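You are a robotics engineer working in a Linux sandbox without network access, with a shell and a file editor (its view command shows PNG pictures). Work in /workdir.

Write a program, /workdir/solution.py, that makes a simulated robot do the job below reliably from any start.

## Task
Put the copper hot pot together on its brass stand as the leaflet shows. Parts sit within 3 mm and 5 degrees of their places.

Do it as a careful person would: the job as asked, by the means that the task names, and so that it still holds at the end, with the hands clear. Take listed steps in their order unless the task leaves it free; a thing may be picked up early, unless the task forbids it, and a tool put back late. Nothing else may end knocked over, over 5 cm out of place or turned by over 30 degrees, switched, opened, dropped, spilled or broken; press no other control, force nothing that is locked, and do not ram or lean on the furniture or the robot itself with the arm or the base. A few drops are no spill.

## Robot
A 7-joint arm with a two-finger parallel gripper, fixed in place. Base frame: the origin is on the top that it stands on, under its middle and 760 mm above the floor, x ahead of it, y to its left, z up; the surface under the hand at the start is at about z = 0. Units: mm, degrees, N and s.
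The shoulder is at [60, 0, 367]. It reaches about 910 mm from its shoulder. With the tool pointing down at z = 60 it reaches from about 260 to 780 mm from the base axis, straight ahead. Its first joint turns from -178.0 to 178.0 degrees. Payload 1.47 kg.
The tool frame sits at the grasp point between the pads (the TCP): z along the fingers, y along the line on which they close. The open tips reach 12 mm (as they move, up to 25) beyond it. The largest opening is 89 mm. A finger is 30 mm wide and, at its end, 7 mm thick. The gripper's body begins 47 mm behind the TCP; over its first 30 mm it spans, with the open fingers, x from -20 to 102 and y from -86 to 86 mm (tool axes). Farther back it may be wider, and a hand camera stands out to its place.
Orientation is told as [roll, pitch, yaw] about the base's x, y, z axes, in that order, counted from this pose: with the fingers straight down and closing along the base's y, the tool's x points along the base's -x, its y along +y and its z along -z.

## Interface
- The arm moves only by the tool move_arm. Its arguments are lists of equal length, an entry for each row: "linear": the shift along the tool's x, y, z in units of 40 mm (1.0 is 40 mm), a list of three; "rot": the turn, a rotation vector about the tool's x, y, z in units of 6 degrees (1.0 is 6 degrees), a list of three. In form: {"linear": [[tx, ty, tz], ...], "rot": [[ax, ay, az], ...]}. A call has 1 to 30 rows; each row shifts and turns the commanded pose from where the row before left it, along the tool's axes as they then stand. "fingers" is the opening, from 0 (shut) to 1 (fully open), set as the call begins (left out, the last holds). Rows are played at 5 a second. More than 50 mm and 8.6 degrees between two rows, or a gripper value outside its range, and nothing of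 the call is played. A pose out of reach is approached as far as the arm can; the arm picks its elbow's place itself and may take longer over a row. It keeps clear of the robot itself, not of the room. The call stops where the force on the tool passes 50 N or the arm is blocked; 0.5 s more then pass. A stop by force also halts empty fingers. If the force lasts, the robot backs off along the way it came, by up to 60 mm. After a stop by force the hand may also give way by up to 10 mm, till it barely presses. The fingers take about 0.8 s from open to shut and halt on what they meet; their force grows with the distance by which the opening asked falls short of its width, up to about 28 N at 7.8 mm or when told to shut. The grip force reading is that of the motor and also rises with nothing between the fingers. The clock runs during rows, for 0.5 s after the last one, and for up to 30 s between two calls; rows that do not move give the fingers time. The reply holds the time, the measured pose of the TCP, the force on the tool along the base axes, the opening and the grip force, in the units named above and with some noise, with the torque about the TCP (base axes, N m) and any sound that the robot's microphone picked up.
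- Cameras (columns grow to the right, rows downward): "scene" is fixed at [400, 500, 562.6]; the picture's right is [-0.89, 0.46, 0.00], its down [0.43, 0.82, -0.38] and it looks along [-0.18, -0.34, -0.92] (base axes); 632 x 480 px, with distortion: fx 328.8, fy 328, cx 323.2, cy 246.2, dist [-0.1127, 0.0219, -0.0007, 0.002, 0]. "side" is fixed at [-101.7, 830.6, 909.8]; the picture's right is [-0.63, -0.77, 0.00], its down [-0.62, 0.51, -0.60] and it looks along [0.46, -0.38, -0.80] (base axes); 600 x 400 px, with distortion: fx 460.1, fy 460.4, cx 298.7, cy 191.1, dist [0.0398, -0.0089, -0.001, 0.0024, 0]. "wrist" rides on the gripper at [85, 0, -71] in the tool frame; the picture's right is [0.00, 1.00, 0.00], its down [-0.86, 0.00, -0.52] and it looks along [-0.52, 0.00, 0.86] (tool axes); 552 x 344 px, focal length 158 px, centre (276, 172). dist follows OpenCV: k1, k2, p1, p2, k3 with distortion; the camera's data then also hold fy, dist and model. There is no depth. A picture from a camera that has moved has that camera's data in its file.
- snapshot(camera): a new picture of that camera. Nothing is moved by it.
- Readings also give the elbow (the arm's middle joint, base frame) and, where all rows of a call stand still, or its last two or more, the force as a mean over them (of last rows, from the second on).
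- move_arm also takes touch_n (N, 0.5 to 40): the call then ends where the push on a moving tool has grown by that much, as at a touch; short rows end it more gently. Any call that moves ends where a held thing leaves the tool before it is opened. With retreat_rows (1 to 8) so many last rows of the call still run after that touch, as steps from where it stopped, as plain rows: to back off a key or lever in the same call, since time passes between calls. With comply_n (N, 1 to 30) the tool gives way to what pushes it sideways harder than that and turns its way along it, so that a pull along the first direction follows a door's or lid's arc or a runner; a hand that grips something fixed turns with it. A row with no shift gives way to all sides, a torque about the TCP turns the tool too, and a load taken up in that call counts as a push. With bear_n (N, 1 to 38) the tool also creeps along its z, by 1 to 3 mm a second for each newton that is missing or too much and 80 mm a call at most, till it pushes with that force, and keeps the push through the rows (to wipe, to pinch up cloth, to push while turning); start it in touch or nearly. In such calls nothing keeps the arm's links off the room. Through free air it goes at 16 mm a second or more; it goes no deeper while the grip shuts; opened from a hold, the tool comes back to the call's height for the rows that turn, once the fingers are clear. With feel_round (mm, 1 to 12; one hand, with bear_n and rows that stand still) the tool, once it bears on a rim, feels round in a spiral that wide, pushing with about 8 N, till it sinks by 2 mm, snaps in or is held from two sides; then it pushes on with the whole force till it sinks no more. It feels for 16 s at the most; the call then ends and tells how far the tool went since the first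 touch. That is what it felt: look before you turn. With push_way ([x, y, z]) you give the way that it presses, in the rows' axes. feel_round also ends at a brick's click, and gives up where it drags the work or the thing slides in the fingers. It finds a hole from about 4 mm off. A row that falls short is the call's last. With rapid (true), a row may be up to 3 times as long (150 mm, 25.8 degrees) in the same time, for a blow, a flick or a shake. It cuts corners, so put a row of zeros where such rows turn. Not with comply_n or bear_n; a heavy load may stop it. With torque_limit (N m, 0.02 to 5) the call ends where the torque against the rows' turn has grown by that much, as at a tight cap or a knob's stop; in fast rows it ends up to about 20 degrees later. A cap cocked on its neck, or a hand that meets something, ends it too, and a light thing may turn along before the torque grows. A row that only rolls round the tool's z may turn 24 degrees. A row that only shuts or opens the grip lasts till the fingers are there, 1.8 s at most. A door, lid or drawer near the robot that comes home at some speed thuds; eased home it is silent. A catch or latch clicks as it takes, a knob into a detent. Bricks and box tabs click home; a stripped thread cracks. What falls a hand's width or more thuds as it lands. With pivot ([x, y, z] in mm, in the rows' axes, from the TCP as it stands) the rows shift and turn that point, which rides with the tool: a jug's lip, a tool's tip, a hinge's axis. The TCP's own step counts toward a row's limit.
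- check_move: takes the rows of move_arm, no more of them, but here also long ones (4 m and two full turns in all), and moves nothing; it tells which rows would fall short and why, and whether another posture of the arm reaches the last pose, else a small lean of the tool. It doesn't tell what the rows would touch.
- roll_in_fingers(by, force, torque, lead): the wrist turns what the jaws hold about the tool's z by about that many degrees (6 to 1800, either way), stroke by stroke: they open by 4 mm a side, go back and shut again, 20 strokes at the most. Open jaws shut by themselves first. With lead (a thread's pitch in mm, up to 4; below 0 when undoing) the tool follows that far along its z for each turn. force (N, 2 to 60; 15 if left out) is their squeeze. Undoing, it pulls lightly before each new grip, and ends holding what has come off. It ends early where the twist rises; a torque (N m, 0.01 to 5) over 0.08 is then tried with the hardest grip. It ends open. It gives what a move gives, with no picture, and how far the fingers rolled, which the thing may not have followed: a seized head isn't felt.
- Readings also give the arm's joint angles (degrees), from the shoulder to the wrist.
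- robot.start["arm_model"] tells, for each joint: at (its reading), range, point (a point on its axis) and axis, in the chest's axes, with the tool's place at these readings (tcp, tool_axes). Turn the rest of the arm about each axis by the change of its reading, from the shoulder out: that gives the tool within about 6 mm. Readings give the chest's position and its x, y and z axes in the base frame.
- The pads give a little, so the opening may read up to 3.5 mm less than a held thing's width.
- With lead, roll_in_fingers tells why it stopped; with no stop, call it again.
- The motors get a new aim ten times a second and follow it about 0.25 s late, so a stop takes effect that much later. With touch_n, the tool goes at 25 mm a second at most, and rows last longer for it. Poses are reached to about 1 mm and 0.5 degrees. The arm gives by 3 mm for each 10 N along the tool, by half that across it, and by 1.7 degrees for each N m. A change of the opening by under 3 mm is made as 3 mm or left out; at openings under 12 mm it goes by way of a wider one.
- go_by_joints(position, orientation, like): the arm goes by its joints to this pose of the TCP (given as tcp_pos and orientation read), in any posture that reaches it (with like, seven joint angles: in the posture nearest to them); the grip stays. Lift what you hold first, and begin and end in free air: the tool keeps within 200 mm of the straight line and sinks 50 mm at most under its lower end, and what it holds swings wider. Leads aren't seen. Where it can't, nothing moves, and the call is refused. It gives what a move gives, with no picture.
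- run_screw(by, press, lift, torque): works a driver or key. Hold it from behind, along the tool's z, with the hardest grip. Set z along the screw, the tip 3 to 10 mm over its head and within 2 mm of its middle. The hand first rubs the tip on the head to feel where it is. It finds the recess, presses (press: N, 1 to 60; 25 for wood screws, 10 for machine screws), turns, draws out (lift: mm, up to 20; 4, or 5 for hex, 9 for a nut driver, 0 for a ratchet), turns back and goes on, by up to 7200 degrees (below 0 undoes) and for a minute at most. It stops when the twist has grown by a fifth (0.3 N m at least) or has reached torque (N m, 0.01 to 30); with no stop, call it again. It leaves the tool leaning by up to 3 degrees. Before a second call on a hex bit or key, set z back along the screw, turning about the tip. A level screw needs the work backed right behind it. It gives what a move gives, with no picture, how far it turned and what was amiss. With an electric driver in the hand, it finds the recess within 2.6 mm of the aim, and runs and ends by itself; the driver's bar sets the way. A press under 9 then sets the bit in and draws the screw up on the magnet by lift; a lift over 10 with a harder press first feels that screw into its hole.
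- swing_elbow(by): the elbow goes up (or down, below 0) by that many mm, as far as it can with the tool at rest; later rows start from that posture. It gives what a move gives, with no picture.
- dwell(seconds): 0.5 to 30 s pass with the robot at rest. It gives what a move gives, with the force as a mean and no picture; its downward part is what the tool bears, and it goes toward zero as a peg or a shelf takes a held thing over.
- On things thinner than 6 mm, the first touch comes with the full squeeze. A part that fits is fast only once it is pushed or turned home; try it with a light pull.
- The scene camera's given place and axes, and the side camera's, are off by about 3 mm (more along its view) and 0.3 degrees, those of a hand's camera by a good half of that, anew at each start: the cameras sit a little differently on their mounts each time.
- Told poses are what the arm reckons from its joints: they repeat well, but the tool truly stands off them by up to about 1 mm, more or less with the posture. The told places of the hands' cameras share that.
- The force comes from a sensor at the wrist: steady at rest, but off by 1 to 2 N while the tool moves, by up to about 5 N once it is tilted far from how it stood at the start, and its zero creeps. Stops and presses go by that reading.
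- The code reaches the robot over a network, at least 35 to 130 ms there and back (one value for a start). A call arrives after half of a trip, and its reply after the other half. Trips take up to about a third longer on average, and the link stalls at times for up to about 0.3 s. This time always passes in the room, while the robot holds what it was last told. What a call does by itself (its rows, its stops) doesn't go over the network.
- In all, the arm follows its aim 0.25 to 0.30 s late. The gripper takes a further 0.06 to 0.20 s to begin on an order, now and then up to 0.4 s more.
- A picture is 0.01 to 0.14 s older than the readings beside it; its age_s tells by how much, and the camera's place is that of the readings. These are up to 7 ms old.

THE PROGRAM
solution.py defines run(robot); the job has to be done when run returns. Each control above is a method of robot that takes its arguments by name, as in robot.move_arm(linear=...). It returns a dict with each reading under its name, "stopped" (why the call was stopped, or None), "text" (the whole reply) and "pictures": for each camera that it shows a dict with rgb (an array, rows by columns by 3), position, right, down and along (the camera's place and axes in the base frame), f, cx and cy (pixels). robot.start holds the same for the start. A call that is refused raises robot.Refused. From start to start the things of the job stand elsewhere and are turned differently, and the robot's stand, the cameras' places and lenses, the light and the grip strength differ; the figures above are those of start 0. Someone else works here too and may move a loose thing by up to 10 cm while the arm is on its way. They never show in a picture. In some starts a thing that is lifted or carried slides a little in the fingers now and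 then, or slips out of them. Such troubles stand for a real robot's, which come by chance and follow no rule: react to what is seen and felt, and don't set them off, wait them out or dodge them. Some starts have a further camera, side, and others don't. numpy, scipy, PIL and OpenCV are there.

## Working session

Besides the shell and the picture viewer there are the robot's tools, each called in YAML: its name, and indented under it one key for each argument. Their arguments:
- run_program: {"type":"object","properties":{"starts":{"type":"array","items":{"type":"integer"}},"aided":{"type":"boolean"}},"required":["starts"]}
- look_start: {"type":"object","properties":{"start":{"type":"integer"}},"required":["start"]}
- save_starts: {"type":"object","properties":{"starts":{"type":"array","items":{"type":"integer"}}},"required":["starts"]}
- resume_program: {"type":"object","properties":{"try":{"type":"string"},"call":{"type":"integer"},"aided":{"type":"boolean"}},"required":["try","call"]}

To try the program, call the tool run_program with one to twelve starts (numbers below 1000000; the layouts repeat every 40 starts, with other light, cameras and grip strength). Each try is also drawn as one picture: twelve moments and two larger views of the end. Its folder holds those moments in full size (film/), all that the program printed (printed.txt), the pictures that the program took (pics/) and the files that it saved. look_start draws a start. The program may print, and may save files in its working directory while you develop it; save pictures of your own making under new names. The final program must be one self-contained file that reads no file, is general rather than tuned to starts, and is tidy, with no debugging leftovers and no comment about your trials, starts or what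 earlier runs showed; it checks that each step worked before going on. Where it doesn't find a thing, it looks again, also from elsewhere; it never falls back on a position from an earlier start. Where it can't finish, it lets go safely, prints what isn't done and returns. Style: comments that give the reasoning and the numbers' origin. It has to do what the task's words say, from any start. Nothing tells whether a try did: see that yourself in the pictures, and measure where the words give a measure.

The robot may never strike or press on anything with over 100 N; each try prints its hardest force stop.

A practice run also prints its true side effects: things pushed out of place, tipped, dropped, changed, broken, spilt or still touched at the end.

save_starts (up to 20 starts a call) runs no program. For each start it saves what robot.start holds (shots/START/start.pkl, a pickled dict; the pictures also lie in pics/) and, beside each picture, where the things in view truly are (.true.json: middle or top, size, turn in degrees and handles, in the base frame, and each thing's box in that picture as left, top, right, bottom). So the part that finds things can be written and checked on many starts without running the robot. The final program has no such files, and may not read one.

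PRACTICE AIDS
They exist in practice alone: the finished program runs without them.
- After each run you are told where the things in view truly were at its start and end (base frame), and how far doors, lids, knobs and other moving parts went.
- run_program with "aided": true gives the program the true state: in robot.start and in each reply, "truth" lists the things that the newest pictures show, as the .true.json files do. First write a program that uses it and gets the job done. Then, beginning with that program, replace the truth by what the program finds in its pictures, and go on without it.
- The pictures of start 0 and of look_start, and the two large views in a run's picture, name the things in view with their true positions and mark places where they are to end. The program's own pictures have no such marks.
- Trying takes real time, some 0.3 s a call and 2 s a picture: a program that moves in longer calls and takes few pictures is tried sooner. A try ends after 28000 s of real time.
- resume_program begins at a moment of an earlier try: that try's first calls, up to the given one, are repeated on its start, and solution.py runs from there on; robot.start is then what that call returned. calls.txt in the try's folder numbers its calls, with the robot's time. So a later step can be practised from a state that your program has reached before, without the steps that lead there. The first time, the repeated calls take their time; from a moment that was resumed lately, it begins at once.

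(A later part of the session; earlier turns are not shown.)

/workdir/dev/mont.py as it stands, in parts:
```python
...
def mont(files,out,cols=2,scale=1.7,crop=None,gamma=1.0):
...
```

```bash
cd /workdir; cat dev/truth.py dev/mont.py; ls runs/010_start3 | head -100; cat start0/pics/000_wrist.json; cat start0/pics/000_scene.json
```

```text
import json,glob,pickle,numpy as np
def things(i):
    T={}
    for f in sorted(glob.glob(f'/workdir/shots/{i}/pics/*.true.json')):
        for t in json.load(open(f))['things']:
            T[(t['name'],tuple(t['centre']))]=t
    return list(T.values())
def start(i): return pickle.load(open(f'/workdir/shots/{i}/start.pkl','rb'))
SHORT={'steel fuel cup':'cup','black flame ring':'ring','copper chimney pot':'pot','steel divider':'div','copper ring lid':'lid','brass flue':'flue','damper cap':'cap','brass burner stand':'stand','leaflet':'leaf','divider rack':'rack'}
import sys,pickle,glob,numpy as np,cv2
def mont(files,out,cols=2,scale=1.7,crop=None,gamma=1.0):
    ims=[]
    for f in files:
        im=f if not isinstance(f,str) else (pickle.load(open(f,'rb'))['rgb'] if f.endswith('pkl') else cv2.imread(f)[...,::-1])
        if crop: im=im[crop[1]:crop[3],crop[0]:crop[2]]
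        im=(255*(im/255.)**gamma).astype(np.uint8)
        im=cv2.resize(im,None,fx=scale,fy=scale,interpolation=cv2.INTER_CUBIC)
        if isinstance(f,str): cv2.putText(im,f.split('/')[-1],(4,14),0,0.5,(255,255,0),1)
        ims.append(im)
    h=max(i.shape[0] for i in ims);w=max(i.shape[1] for i in ims)
    W=np.zeros((h*((len(ims)+cols-1)//cols),w*cols,3),np.uint8)
    for n,i in enumerate(ims): W[h*(n//cols):h*(n//cols)+i.shape[0],w*(n%cols):w*(n%cols)+i.shape[1]]=i
    cv2.imwrite(out,W[...,::-1])
calls.txt
film
film.png
log.txt
pics
printed.txt
solution.py
v_000_survey.pkl
v_001_survey.pkl
v_002_survey.pkl
v_003_stand.pkl
v_004_stand.pkl
v_005_stand.pkl
v_006_stand.pkl
v_007_cup_pre.pkl
v_008_cup_pre.pkl
v_009_cup_near.pkl
v_010_cup_shut.pkl
v_011_cup_up.pkl
v_012_cup_high.pkl
v_013_cup_hover.pkl
v_014_cup_down.pkl
v_015_cup_set.pkl
v_016_ring_pre.pkl
v_017_ring_pre.pkl
v_018_ring_near.pkl
v_019_ring_shut.pkl
v_020_ring_up.pkl
v_021_ring_high.pkl
v_022_ring_hover.pkl
v_023_ring_down.pkl
v_024_ring_set.pkl
v_025_pot_pre.pkl
v_026_pot_pre.pkl
v_027_pot_near.pkl
v_028_pot_shut.pkl
v_029_pot_up.pkl
v_030_pot_high.pkl
v_031_pot_drop.pkl
v_032_drop.pkl
v_033_divider_pre.pkl
v_034_divider_pre.pkl
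v_035_divider_near.pkl
v_036_divider_shut.pkl
v_037_divider_up.pkl
v_038_divider_high.pkl
v_039_divider_hover.pkl
v_040_divider_down.pkl
v_041_divider_set.pkl
v_042_divider_pre.pkl
v_043_divider_pre.pkl
v_044_divider_near.pkl
v_045_divider_shut.pkl
v_046_divider_up.pkl
v_047_divider_high.pkl
v_048_divider_hover.pkl
v_049_divider_down.pkl
v_050_divider_set.pkl
v_051_lid_pre.pkl
v_052_lid_pre.pkl
v_053_lid_near.pkl
v_054_lid_shut.pkl
v_055_lid_up.pkl
v_056_lid_high.pkl
v_057_lid_drop.pkl
v_058_drop.pkl
v_059_flue_pre.pkl
v_060_flue_pre.pkl
v_061_flue_near.pkl
v_062_flue_shut.pkl
v_063_flue_up.pkl
v_064_flue_high.pkl
v_065_flue_hover.pkl
v_066_flue_down.pkl
v_067_flue_set.pkl
v_068_cap_pre.pkl
v_069_cap_pre.pkl
v_070_cap_near.pkl
v_071_cap_shut.pkl
v_072_cap_up.pkl
v_073_cap_high.pkl
v_074_cap_drop.pkl
v_075_drop.pkl
{"position": [268.8, 291.5, 356.5], "right": [0.0002, 1.0, -0.0025], "down": [0.8559, 0.0011, 0.5171], "along": [0.5171, -0.0022, -0.8559], "f": 157.5, "cx": 276.0, "cy": 172.0, "age_s": 0.027}{"position": [400.0, 500.0, 562.6], "right": [-0.8863, 0.4632, 0.0], "down": [0.4281, 0.8191, -0.3818], "along": [-0.1768, -0.3383, -0.9243], "f": 328.8, "cx": 323.2, "cy": 246.2, "fy": 328.0, "dist": [-0.1127, 0.0219, -0.0007, 0.002, 0], "model": "radial", "age_s": 0.091}
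```

View /workdir/start0/pics/000_scene.png

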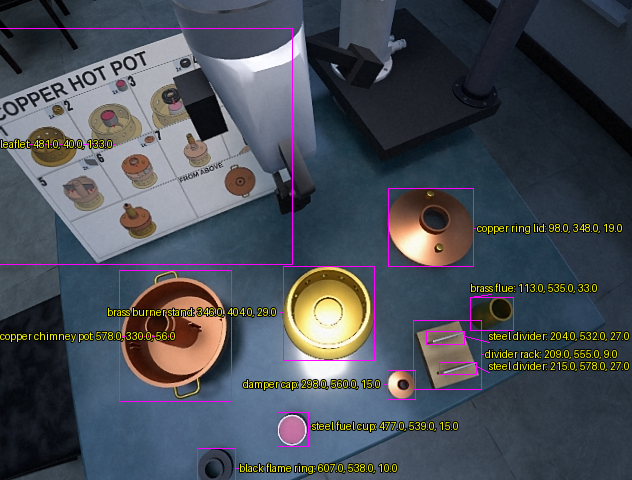

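```bash
cd /workdir; cat > dev/m.py <<'E'
import sys,glob
sys.path.insert(0,'/workdir/dev')
from mont import mont
import argparse
p=argparse.ArgumentParser(); p.add_argument('f',nargs='+'); p.add_argument('-c',type=int,default=2); p.add_argument('-s',type=float,default=1.7); p.add_argument('-g',type=float,default=1.0); p.add_argument('-x',type=int,nargs=4); p.add_argument('-o',default='/tmp/m.png')
a=p.parse_args(); mont(a.f,a.o,a.c,a.s,a.x,a.g)
E
python dev/m.py runs/010_start{3,13,24,27}/v_00[012]*.pkl -c 3 -s 1.2
```

```text
(no output)
```

View /tmp/m.png

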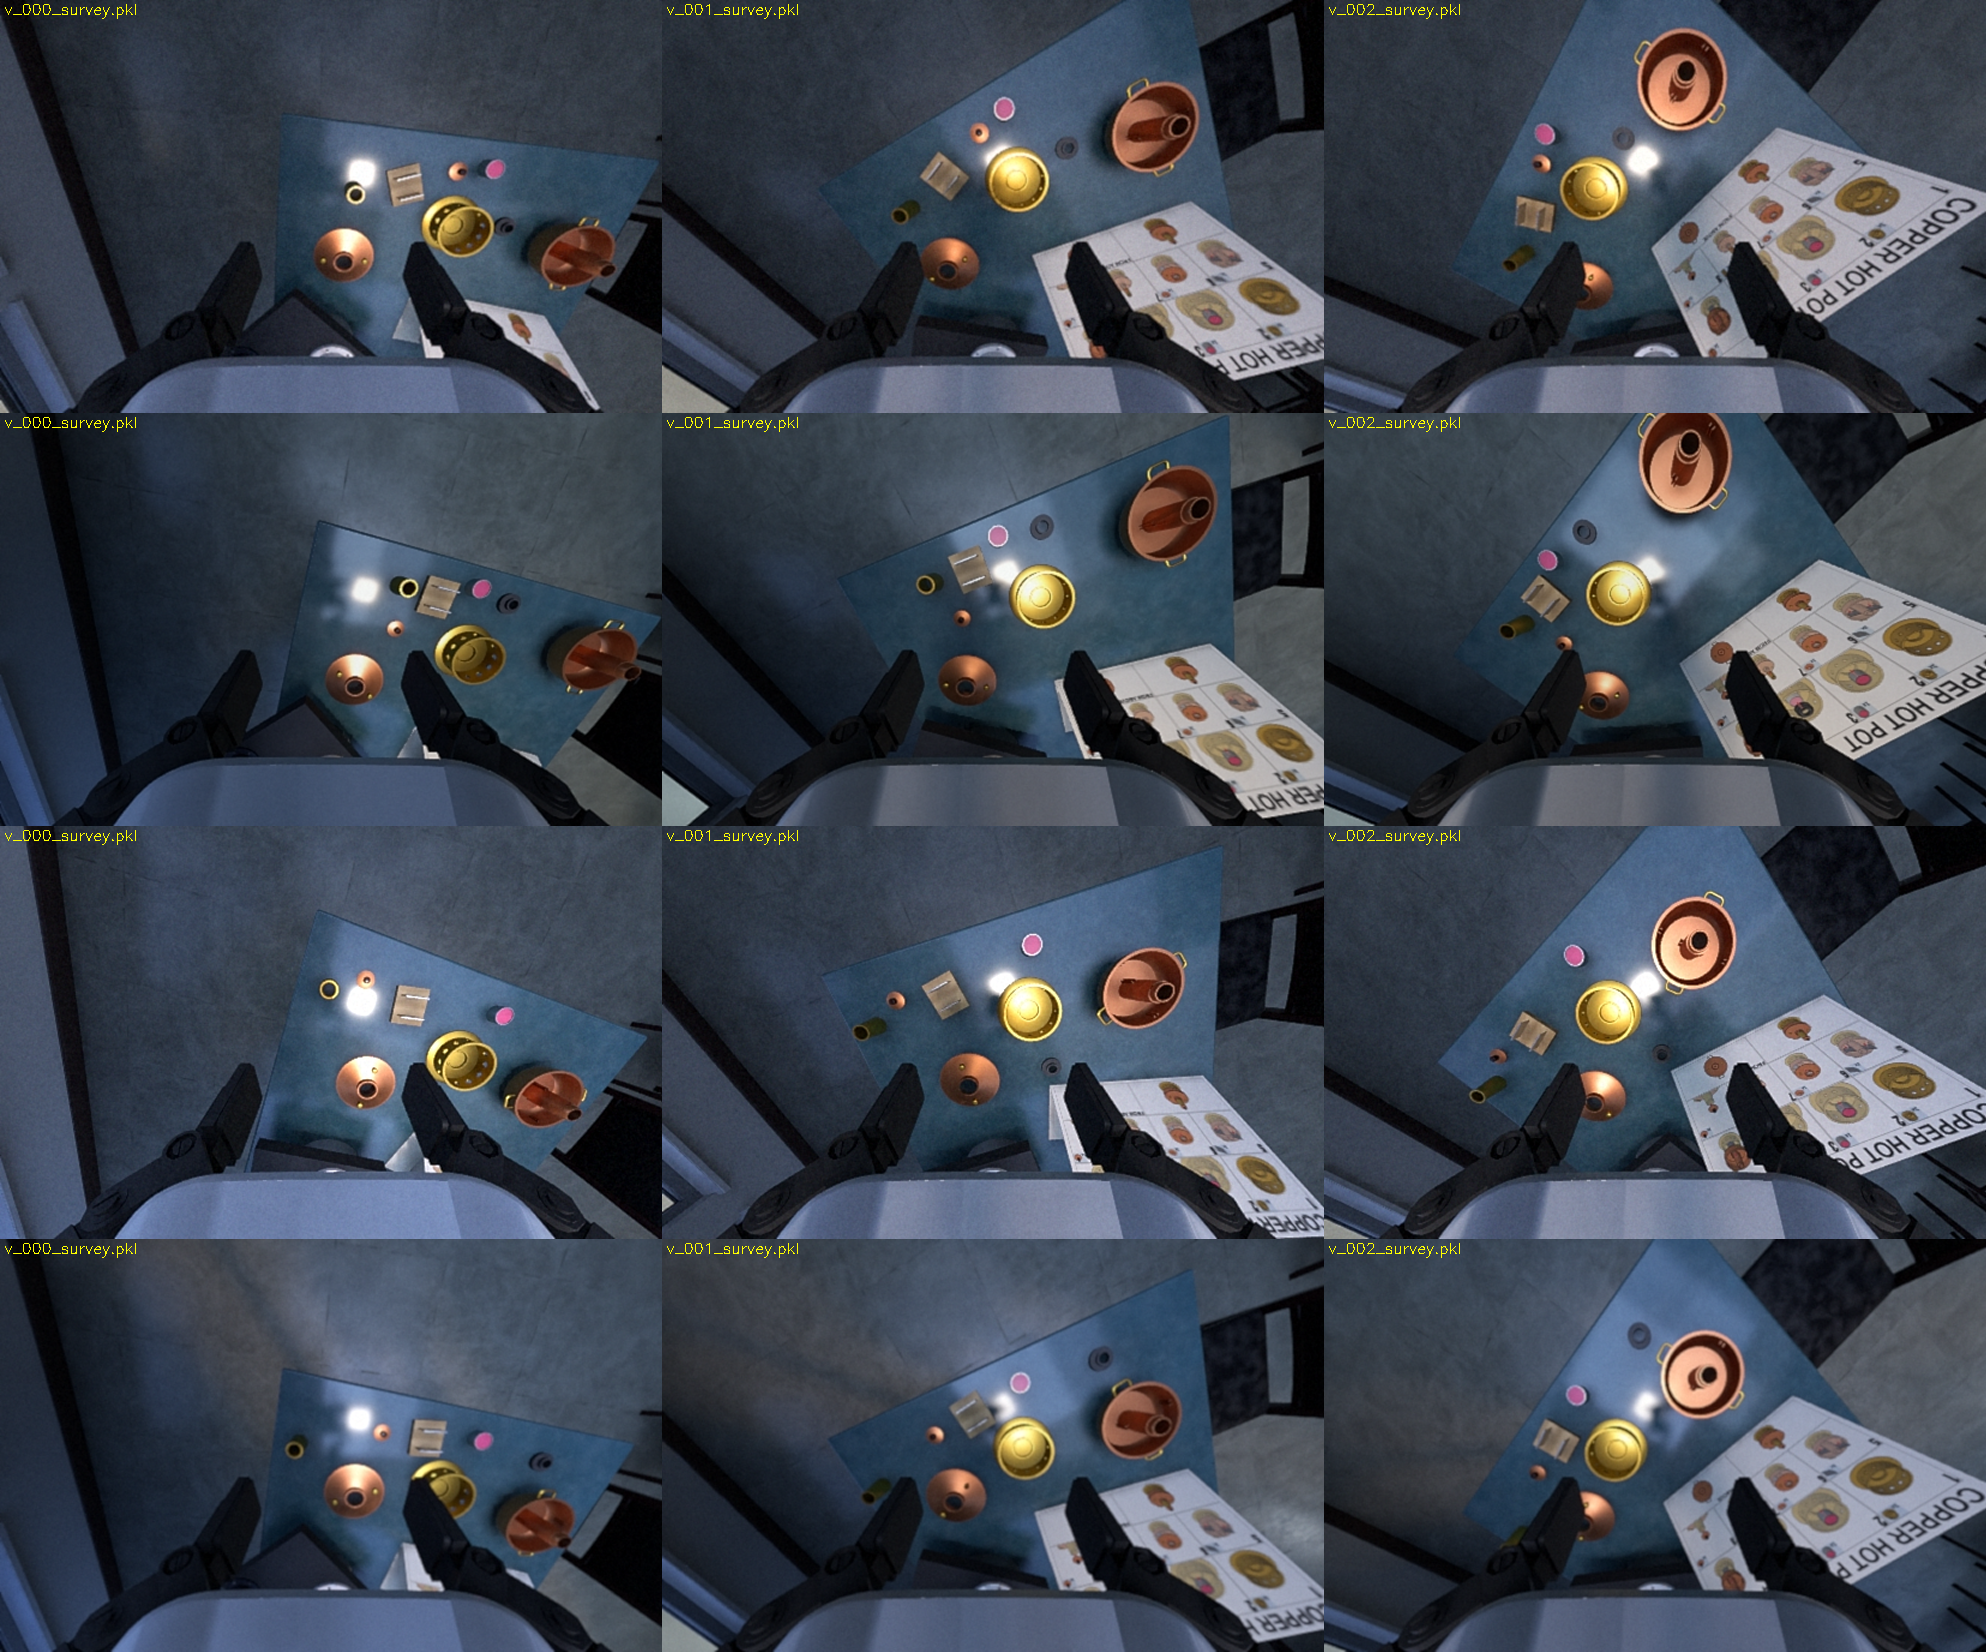

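```bash
cd /workdir; python dev/m.py runs/010_start3/v_0{03,04,05,06,07,08,09,13,15,16,17,18,22,24,25,26}*.pkl -c 4 -s 1.4 -x 100 0 452 300
```

```text
(no output)
```

View /tmp/m.png

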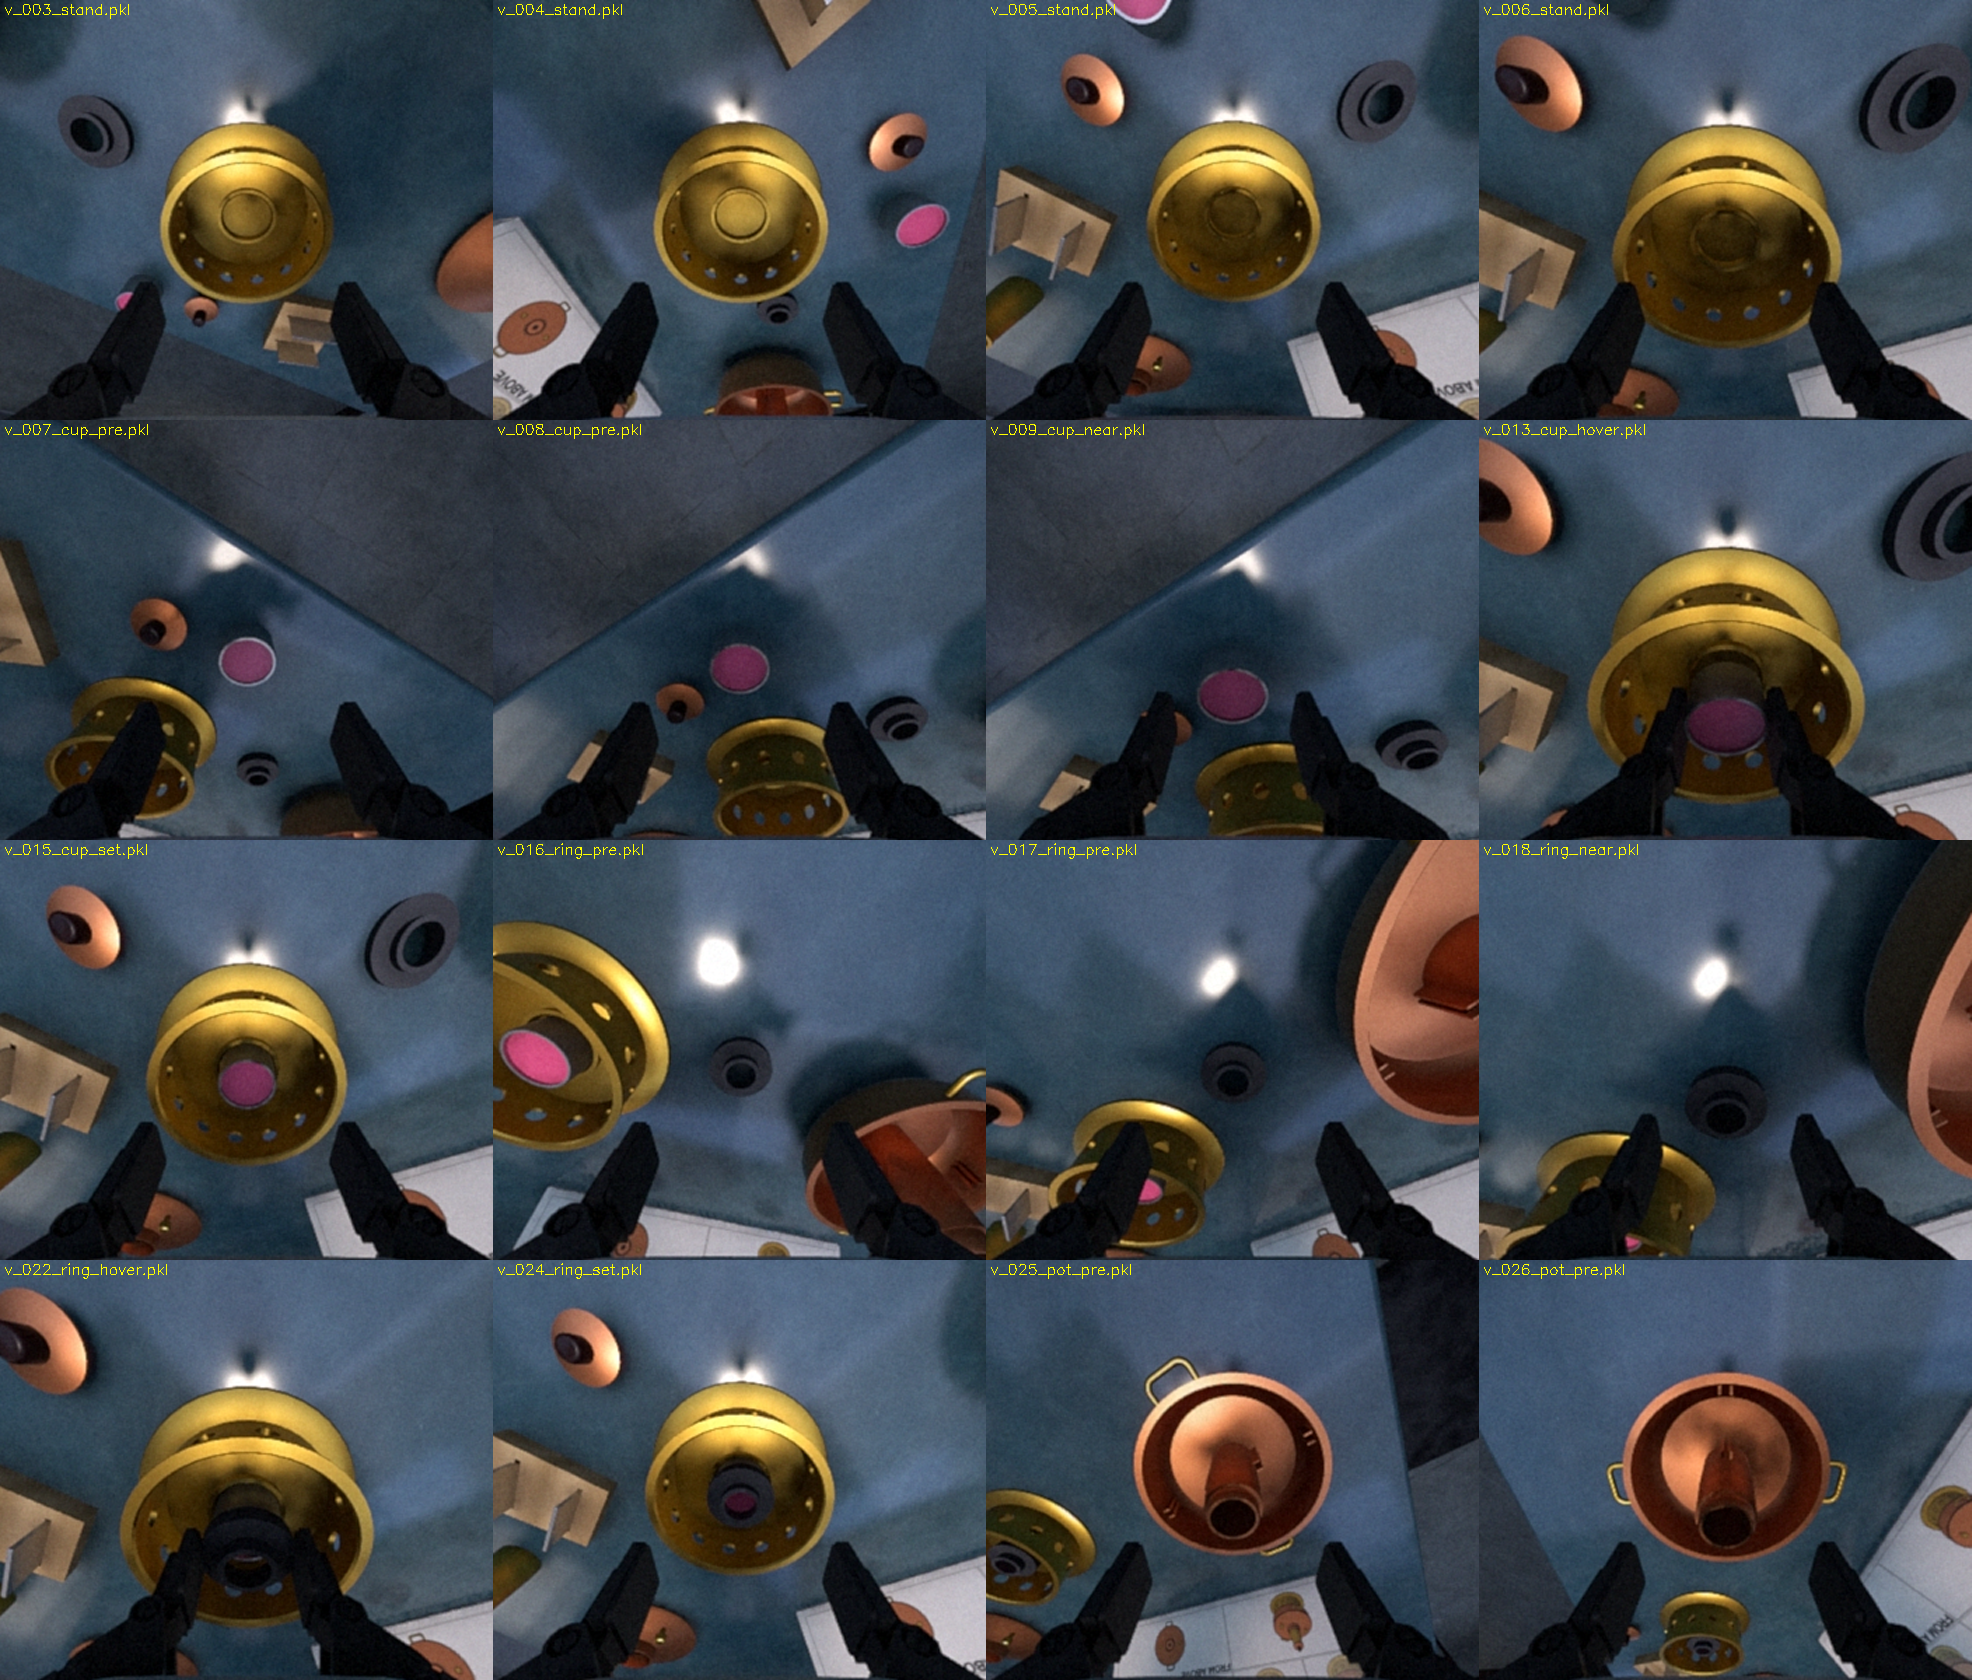

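```bash
cd /workdir; ls runs/010_start24 | tail -55 | tr '\n' ' '; ls runs/010_start13 | tail -55 | tr '\n' ' '; ls runs/010_start27 | tail -55 | tr '\n' ' '; grep -h "SEAT\|DROPPED" runs/010_start*/log.txt
```

```text
v_023_ring_down.pkl v_024_ring_set.pkl v_025_pot_pre.pkl v_026_pot_pre.pkl v_027_pot_near.pkl v_028_pot_shut.pkl v_029_pot_up.pkl v_030_pot_high.pkl v_031_pot_hover.pkl v_032_pot_down.pkl v_033_pot_set.pkl v_034_divider_pre.pkl v_035_divider_pre.pkl v_036_divider_near.pkl v_037_divider_shut.pkl v_038_divider_up.pkl v_039_divider_high.pkl v_040_divider_hover.pkl v_041_divider_down.pkl v_042_divider_set.pkl v_043_divider_pre.pkl v_044_divider_pre.pkl v_045_divider_near.pkl v_046_divider_shut.pkl v_047_divider_up.pkl v_048_divider_high.pkl v_049_divider_hover.pkl v_050_divider_down.pkl v_051_divider_set.pkl v_052_lid_pre.pkl v_053_lid_pre.pkl v_054_lid_near.pkl v_055_lid_shut.pkl v_056_lid_up.pkl v_057_lid_high.pkl v_058_lid_hover.pkl v_059_lid_down.pkl v_060_lid_set.pkl v_061_flue_pre.pkl v_062_flue_pre.pkl v_063_flue_near.pkl v_064_flue_shut.pkl v_065_flue_up.pkl v_066_flue_high.pkl v_067_flue_hover.pkl v_068_flue_down.pkl v_069_flue_set.pkl v_070_cap_pre.pkl v_071_cap_pre.pkl v_072_cap_near.pkl v_073_cap_shut.pkl v_074_cap_up.pkl v_075_cap_high.pkl v_076_cap_drop.pkl v_077_drop.pkl v_023_ring_down.pkl v_024_ring_set.pkl v_025_pot_pre.pkl v_026_pot_pre.pkl v_027_pot_near.pkl v_028_pot_shut.pkl v_029_pot_up.pkl v_030_pot_high.pkl v_031_pot_hover.pkl v_032_pot_down.pkl v_033_pot_set.pkl v_034_divider_pre.pkl v_035_divider_pre.pkl v_036_divider_near.pkl v_037_divider_shut.pkl v_038_divider_up.pkl v_039_divider_high.pkl v_040_divider_hover.pkl v_041_divider_down.pkl v_042_divider_set.pkl v_043_divider_pre.pkl v_044_divider_pre.pkl v_045_divider_near.pkl v_046_divider_shut.pkl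 v_047_divider_up.pkl v_048_divider_high.pkl v_049_divider_hover.pkl v_050_divider_down.pkl v_051_divider_set.pkl v_052_lid_pre.pkl v_053_lid_pre.pkl v_054_lid_near.pkl v_055_lid_shut.pkl v_056_lid_up.pkl v_057_lid_high.pkl v_058_lid_hover.pkl v_059_lid_down.pkl v_060_lid_set.pkl v_061_flue_pre.pkl v_062_flue_pre.pkl v_063_flue_near.pkl v_064_flue_shut.pkl v_065_flue_up.pkl v_066_flue_high.pkl v_067_flue_drop.pkl v_068_drop.pkl v_069_cap_pre.pkl v_070_cap_pre.pkl v_071_cap_near.pkl v_072_cap_shut.pkl v_073_cap_up.pkl v_074_cap_high.pkl v_075_cap_hover.pkl v_076_cap_down.pkl v_077_cap_set.pkl v_023_ring_down.pkl v_024_ring_set.pkl v_025_pot_pre.pkl v_026_pot_pre.pkl v_027_pot_near.pkl v_028_pot_shut.pkl v_029_pot_up.pkl v_030_pot_high.pkl v_031_pot_hover.pkl v_032_pot_down.pkl v_033_pot_set.pkl v_034_divider_pre.pkl v_035_divider_pre.pkl v_036_divider_near.pkl v_037_divider_shut.pkl v_038_divider_up.pkl v_039_divider_high.pkl v_040_divider_hover.pkl v_041_divider_down.pkl v_042_divider_set.pkl v_043_divider_pre.pkl v_044_divider_pre.pkl v_045_divider_near.pkl v_046_divider_shut.pkl v_047_divider_up.pkl v_048_divider_high.pkl v_049_divider_hover.pkl v_050_divider_down.pkl v_051_divider_set.pkl v_052_lid_pre.pkl v_053_lid_pre.pkl v_054_lid_near.pkl v_055_lid_shut.pkl v_056_lid_up.pkl v_057_lid_high.pkl v_058_lid_hover.pkl v_059_lid_down.pkl v_060_lid_set.pkl v_061_flue_pre.pkl v_062_flue_pre.pkl v_063_flue_near.pkl v_064_flue_shut.pkl v_065_flue_up.pkl v_066_flue_high.pkl v_067_flue_hover.pkl v_068_flue_down.pkl v_069_flue_set.pkl v_070_cap_pre.pkl v_071_cap_pre.pkl v_072_cap_near.pkl v_073_cap_shut.pkl v_074_cap_up.pkl v_075_cap_high.pkl v_076_cap_drop.pkl v_077_drop.pkl SEAT cup 8.21429668221485 [-0.2, -0.1, 0.3] [0.0, 0.0, 0.0]
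SEAT ring 29.654382713790213 [0.0, -0.2, 0.5] [0.01, 0.0, -0.01]
SEAT pot 50.43905465191071 [0.1, 0.4, -4.7] [-0.02, 0.02, 0.0]
SEAT divider 66.84485549152109 [-0.1, 0.0, 0.6] [-0.03, 0.0, -0.01]
SEAT divider 58.244855491521086 [-0.2, 0.3, 0.6] [0.01, 0.05, -0.01]
SEAT lid 103.52022664093789 [0.2, 0.3, -1.8] [-0.03, 0.02, -0.01]
DROPPED flue
SEAT cap 197.04794807428985 [0.1, 0.3, -0.2] [-0.04, 0.01, -0.01]
SEAT cup 8.414296682214847 [0.5, 0.8, 0.7] [-0.06, 0.05, 0.02]
SEAT ring 30.254382713790214 [0.6, 0.0, 0.5] [-0.02, 0.04, 0.01]
SEAT pot 49.93905465191071 [0.6, 0.0, -4.3] [-0.01, 0.06, 0.01]
SEAT divider 63.244855491521086 [0.3, 0.9, 0.7] [-0.05, 0.07, 0.01]
SEAT divider 55.744855491521086 [0.5, 0.4, 0.7] [-0.09, 0.12, 0.01]
SEAT lid 103.9202266409379 [0.4, 0.1, -1.7] [-0.03, 0.03, 0.0]
SEAT flue 151.06878977681376 [0.5, 0.2, 0.9] [-0.03, 0.1, 0.0]
DROPPED cap
SEAT cup 8.11429668221485 [-0.3, 0.1, 0.5] [0.03, -0.01, 0.0]
SEAT ring 30.254382713790214 [0.4, -0.2, 0.6] [0.02, 0.04, 0.02]
SEAT pot 49.839054651910715 [0.1, -0.1, -4.5] [0.01, 0.01, 0.02]
SEAT divider 59.34485549152108 [0.3, 0.6, 0.8] [-0.08, 0.06, 0.01]
SEAT divider 70.84485549152109 [1.0, -0.3, -3.5] [-0.29, 0.25, -0.02]
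SEAT lid 119.22022664093791 [0.4, -0.5, -1.1] [0.04, 0.04, 0.01]
SEAT flue 153.36878977681377 [0.1, -0.3, 0.6] [-0.02, 0.04, 0.01]
DROPPED cap
SEAT cup 7.814296682214852 [0.1, 0.0, 0.3] [-0.04, 0.09, 0.0]
SEAT ring 29.854382713790216 [-0.3, -0.2, 0.7] [0.03, -0.02, 0.01]
DROPPED pot
SEAT divider 52.84485549152108 [0.0, -0.3, -0.1] [0.05, 0.02, 0.0]
SEAT divider 52.54485549152108 [0.0, -0.5, 0.2] [0.06, 0.02, -0.01]
DROPPED lid
SEAT flue 140.76878977681378 [-0.4, -0.4, -0.7] [0.05, -0.06, -0.01]
DROPPED cap
```

```bash
cd /workdir; python dev/m.py runs/010_start24/v_0{31,33,34,35,36,37,39,40,42,49,51,52,53,58,60,61,62,67,69,71}*.pkl -c 5 -s 1.35 -x 130 0 422 300
```

```text
(no output)
```

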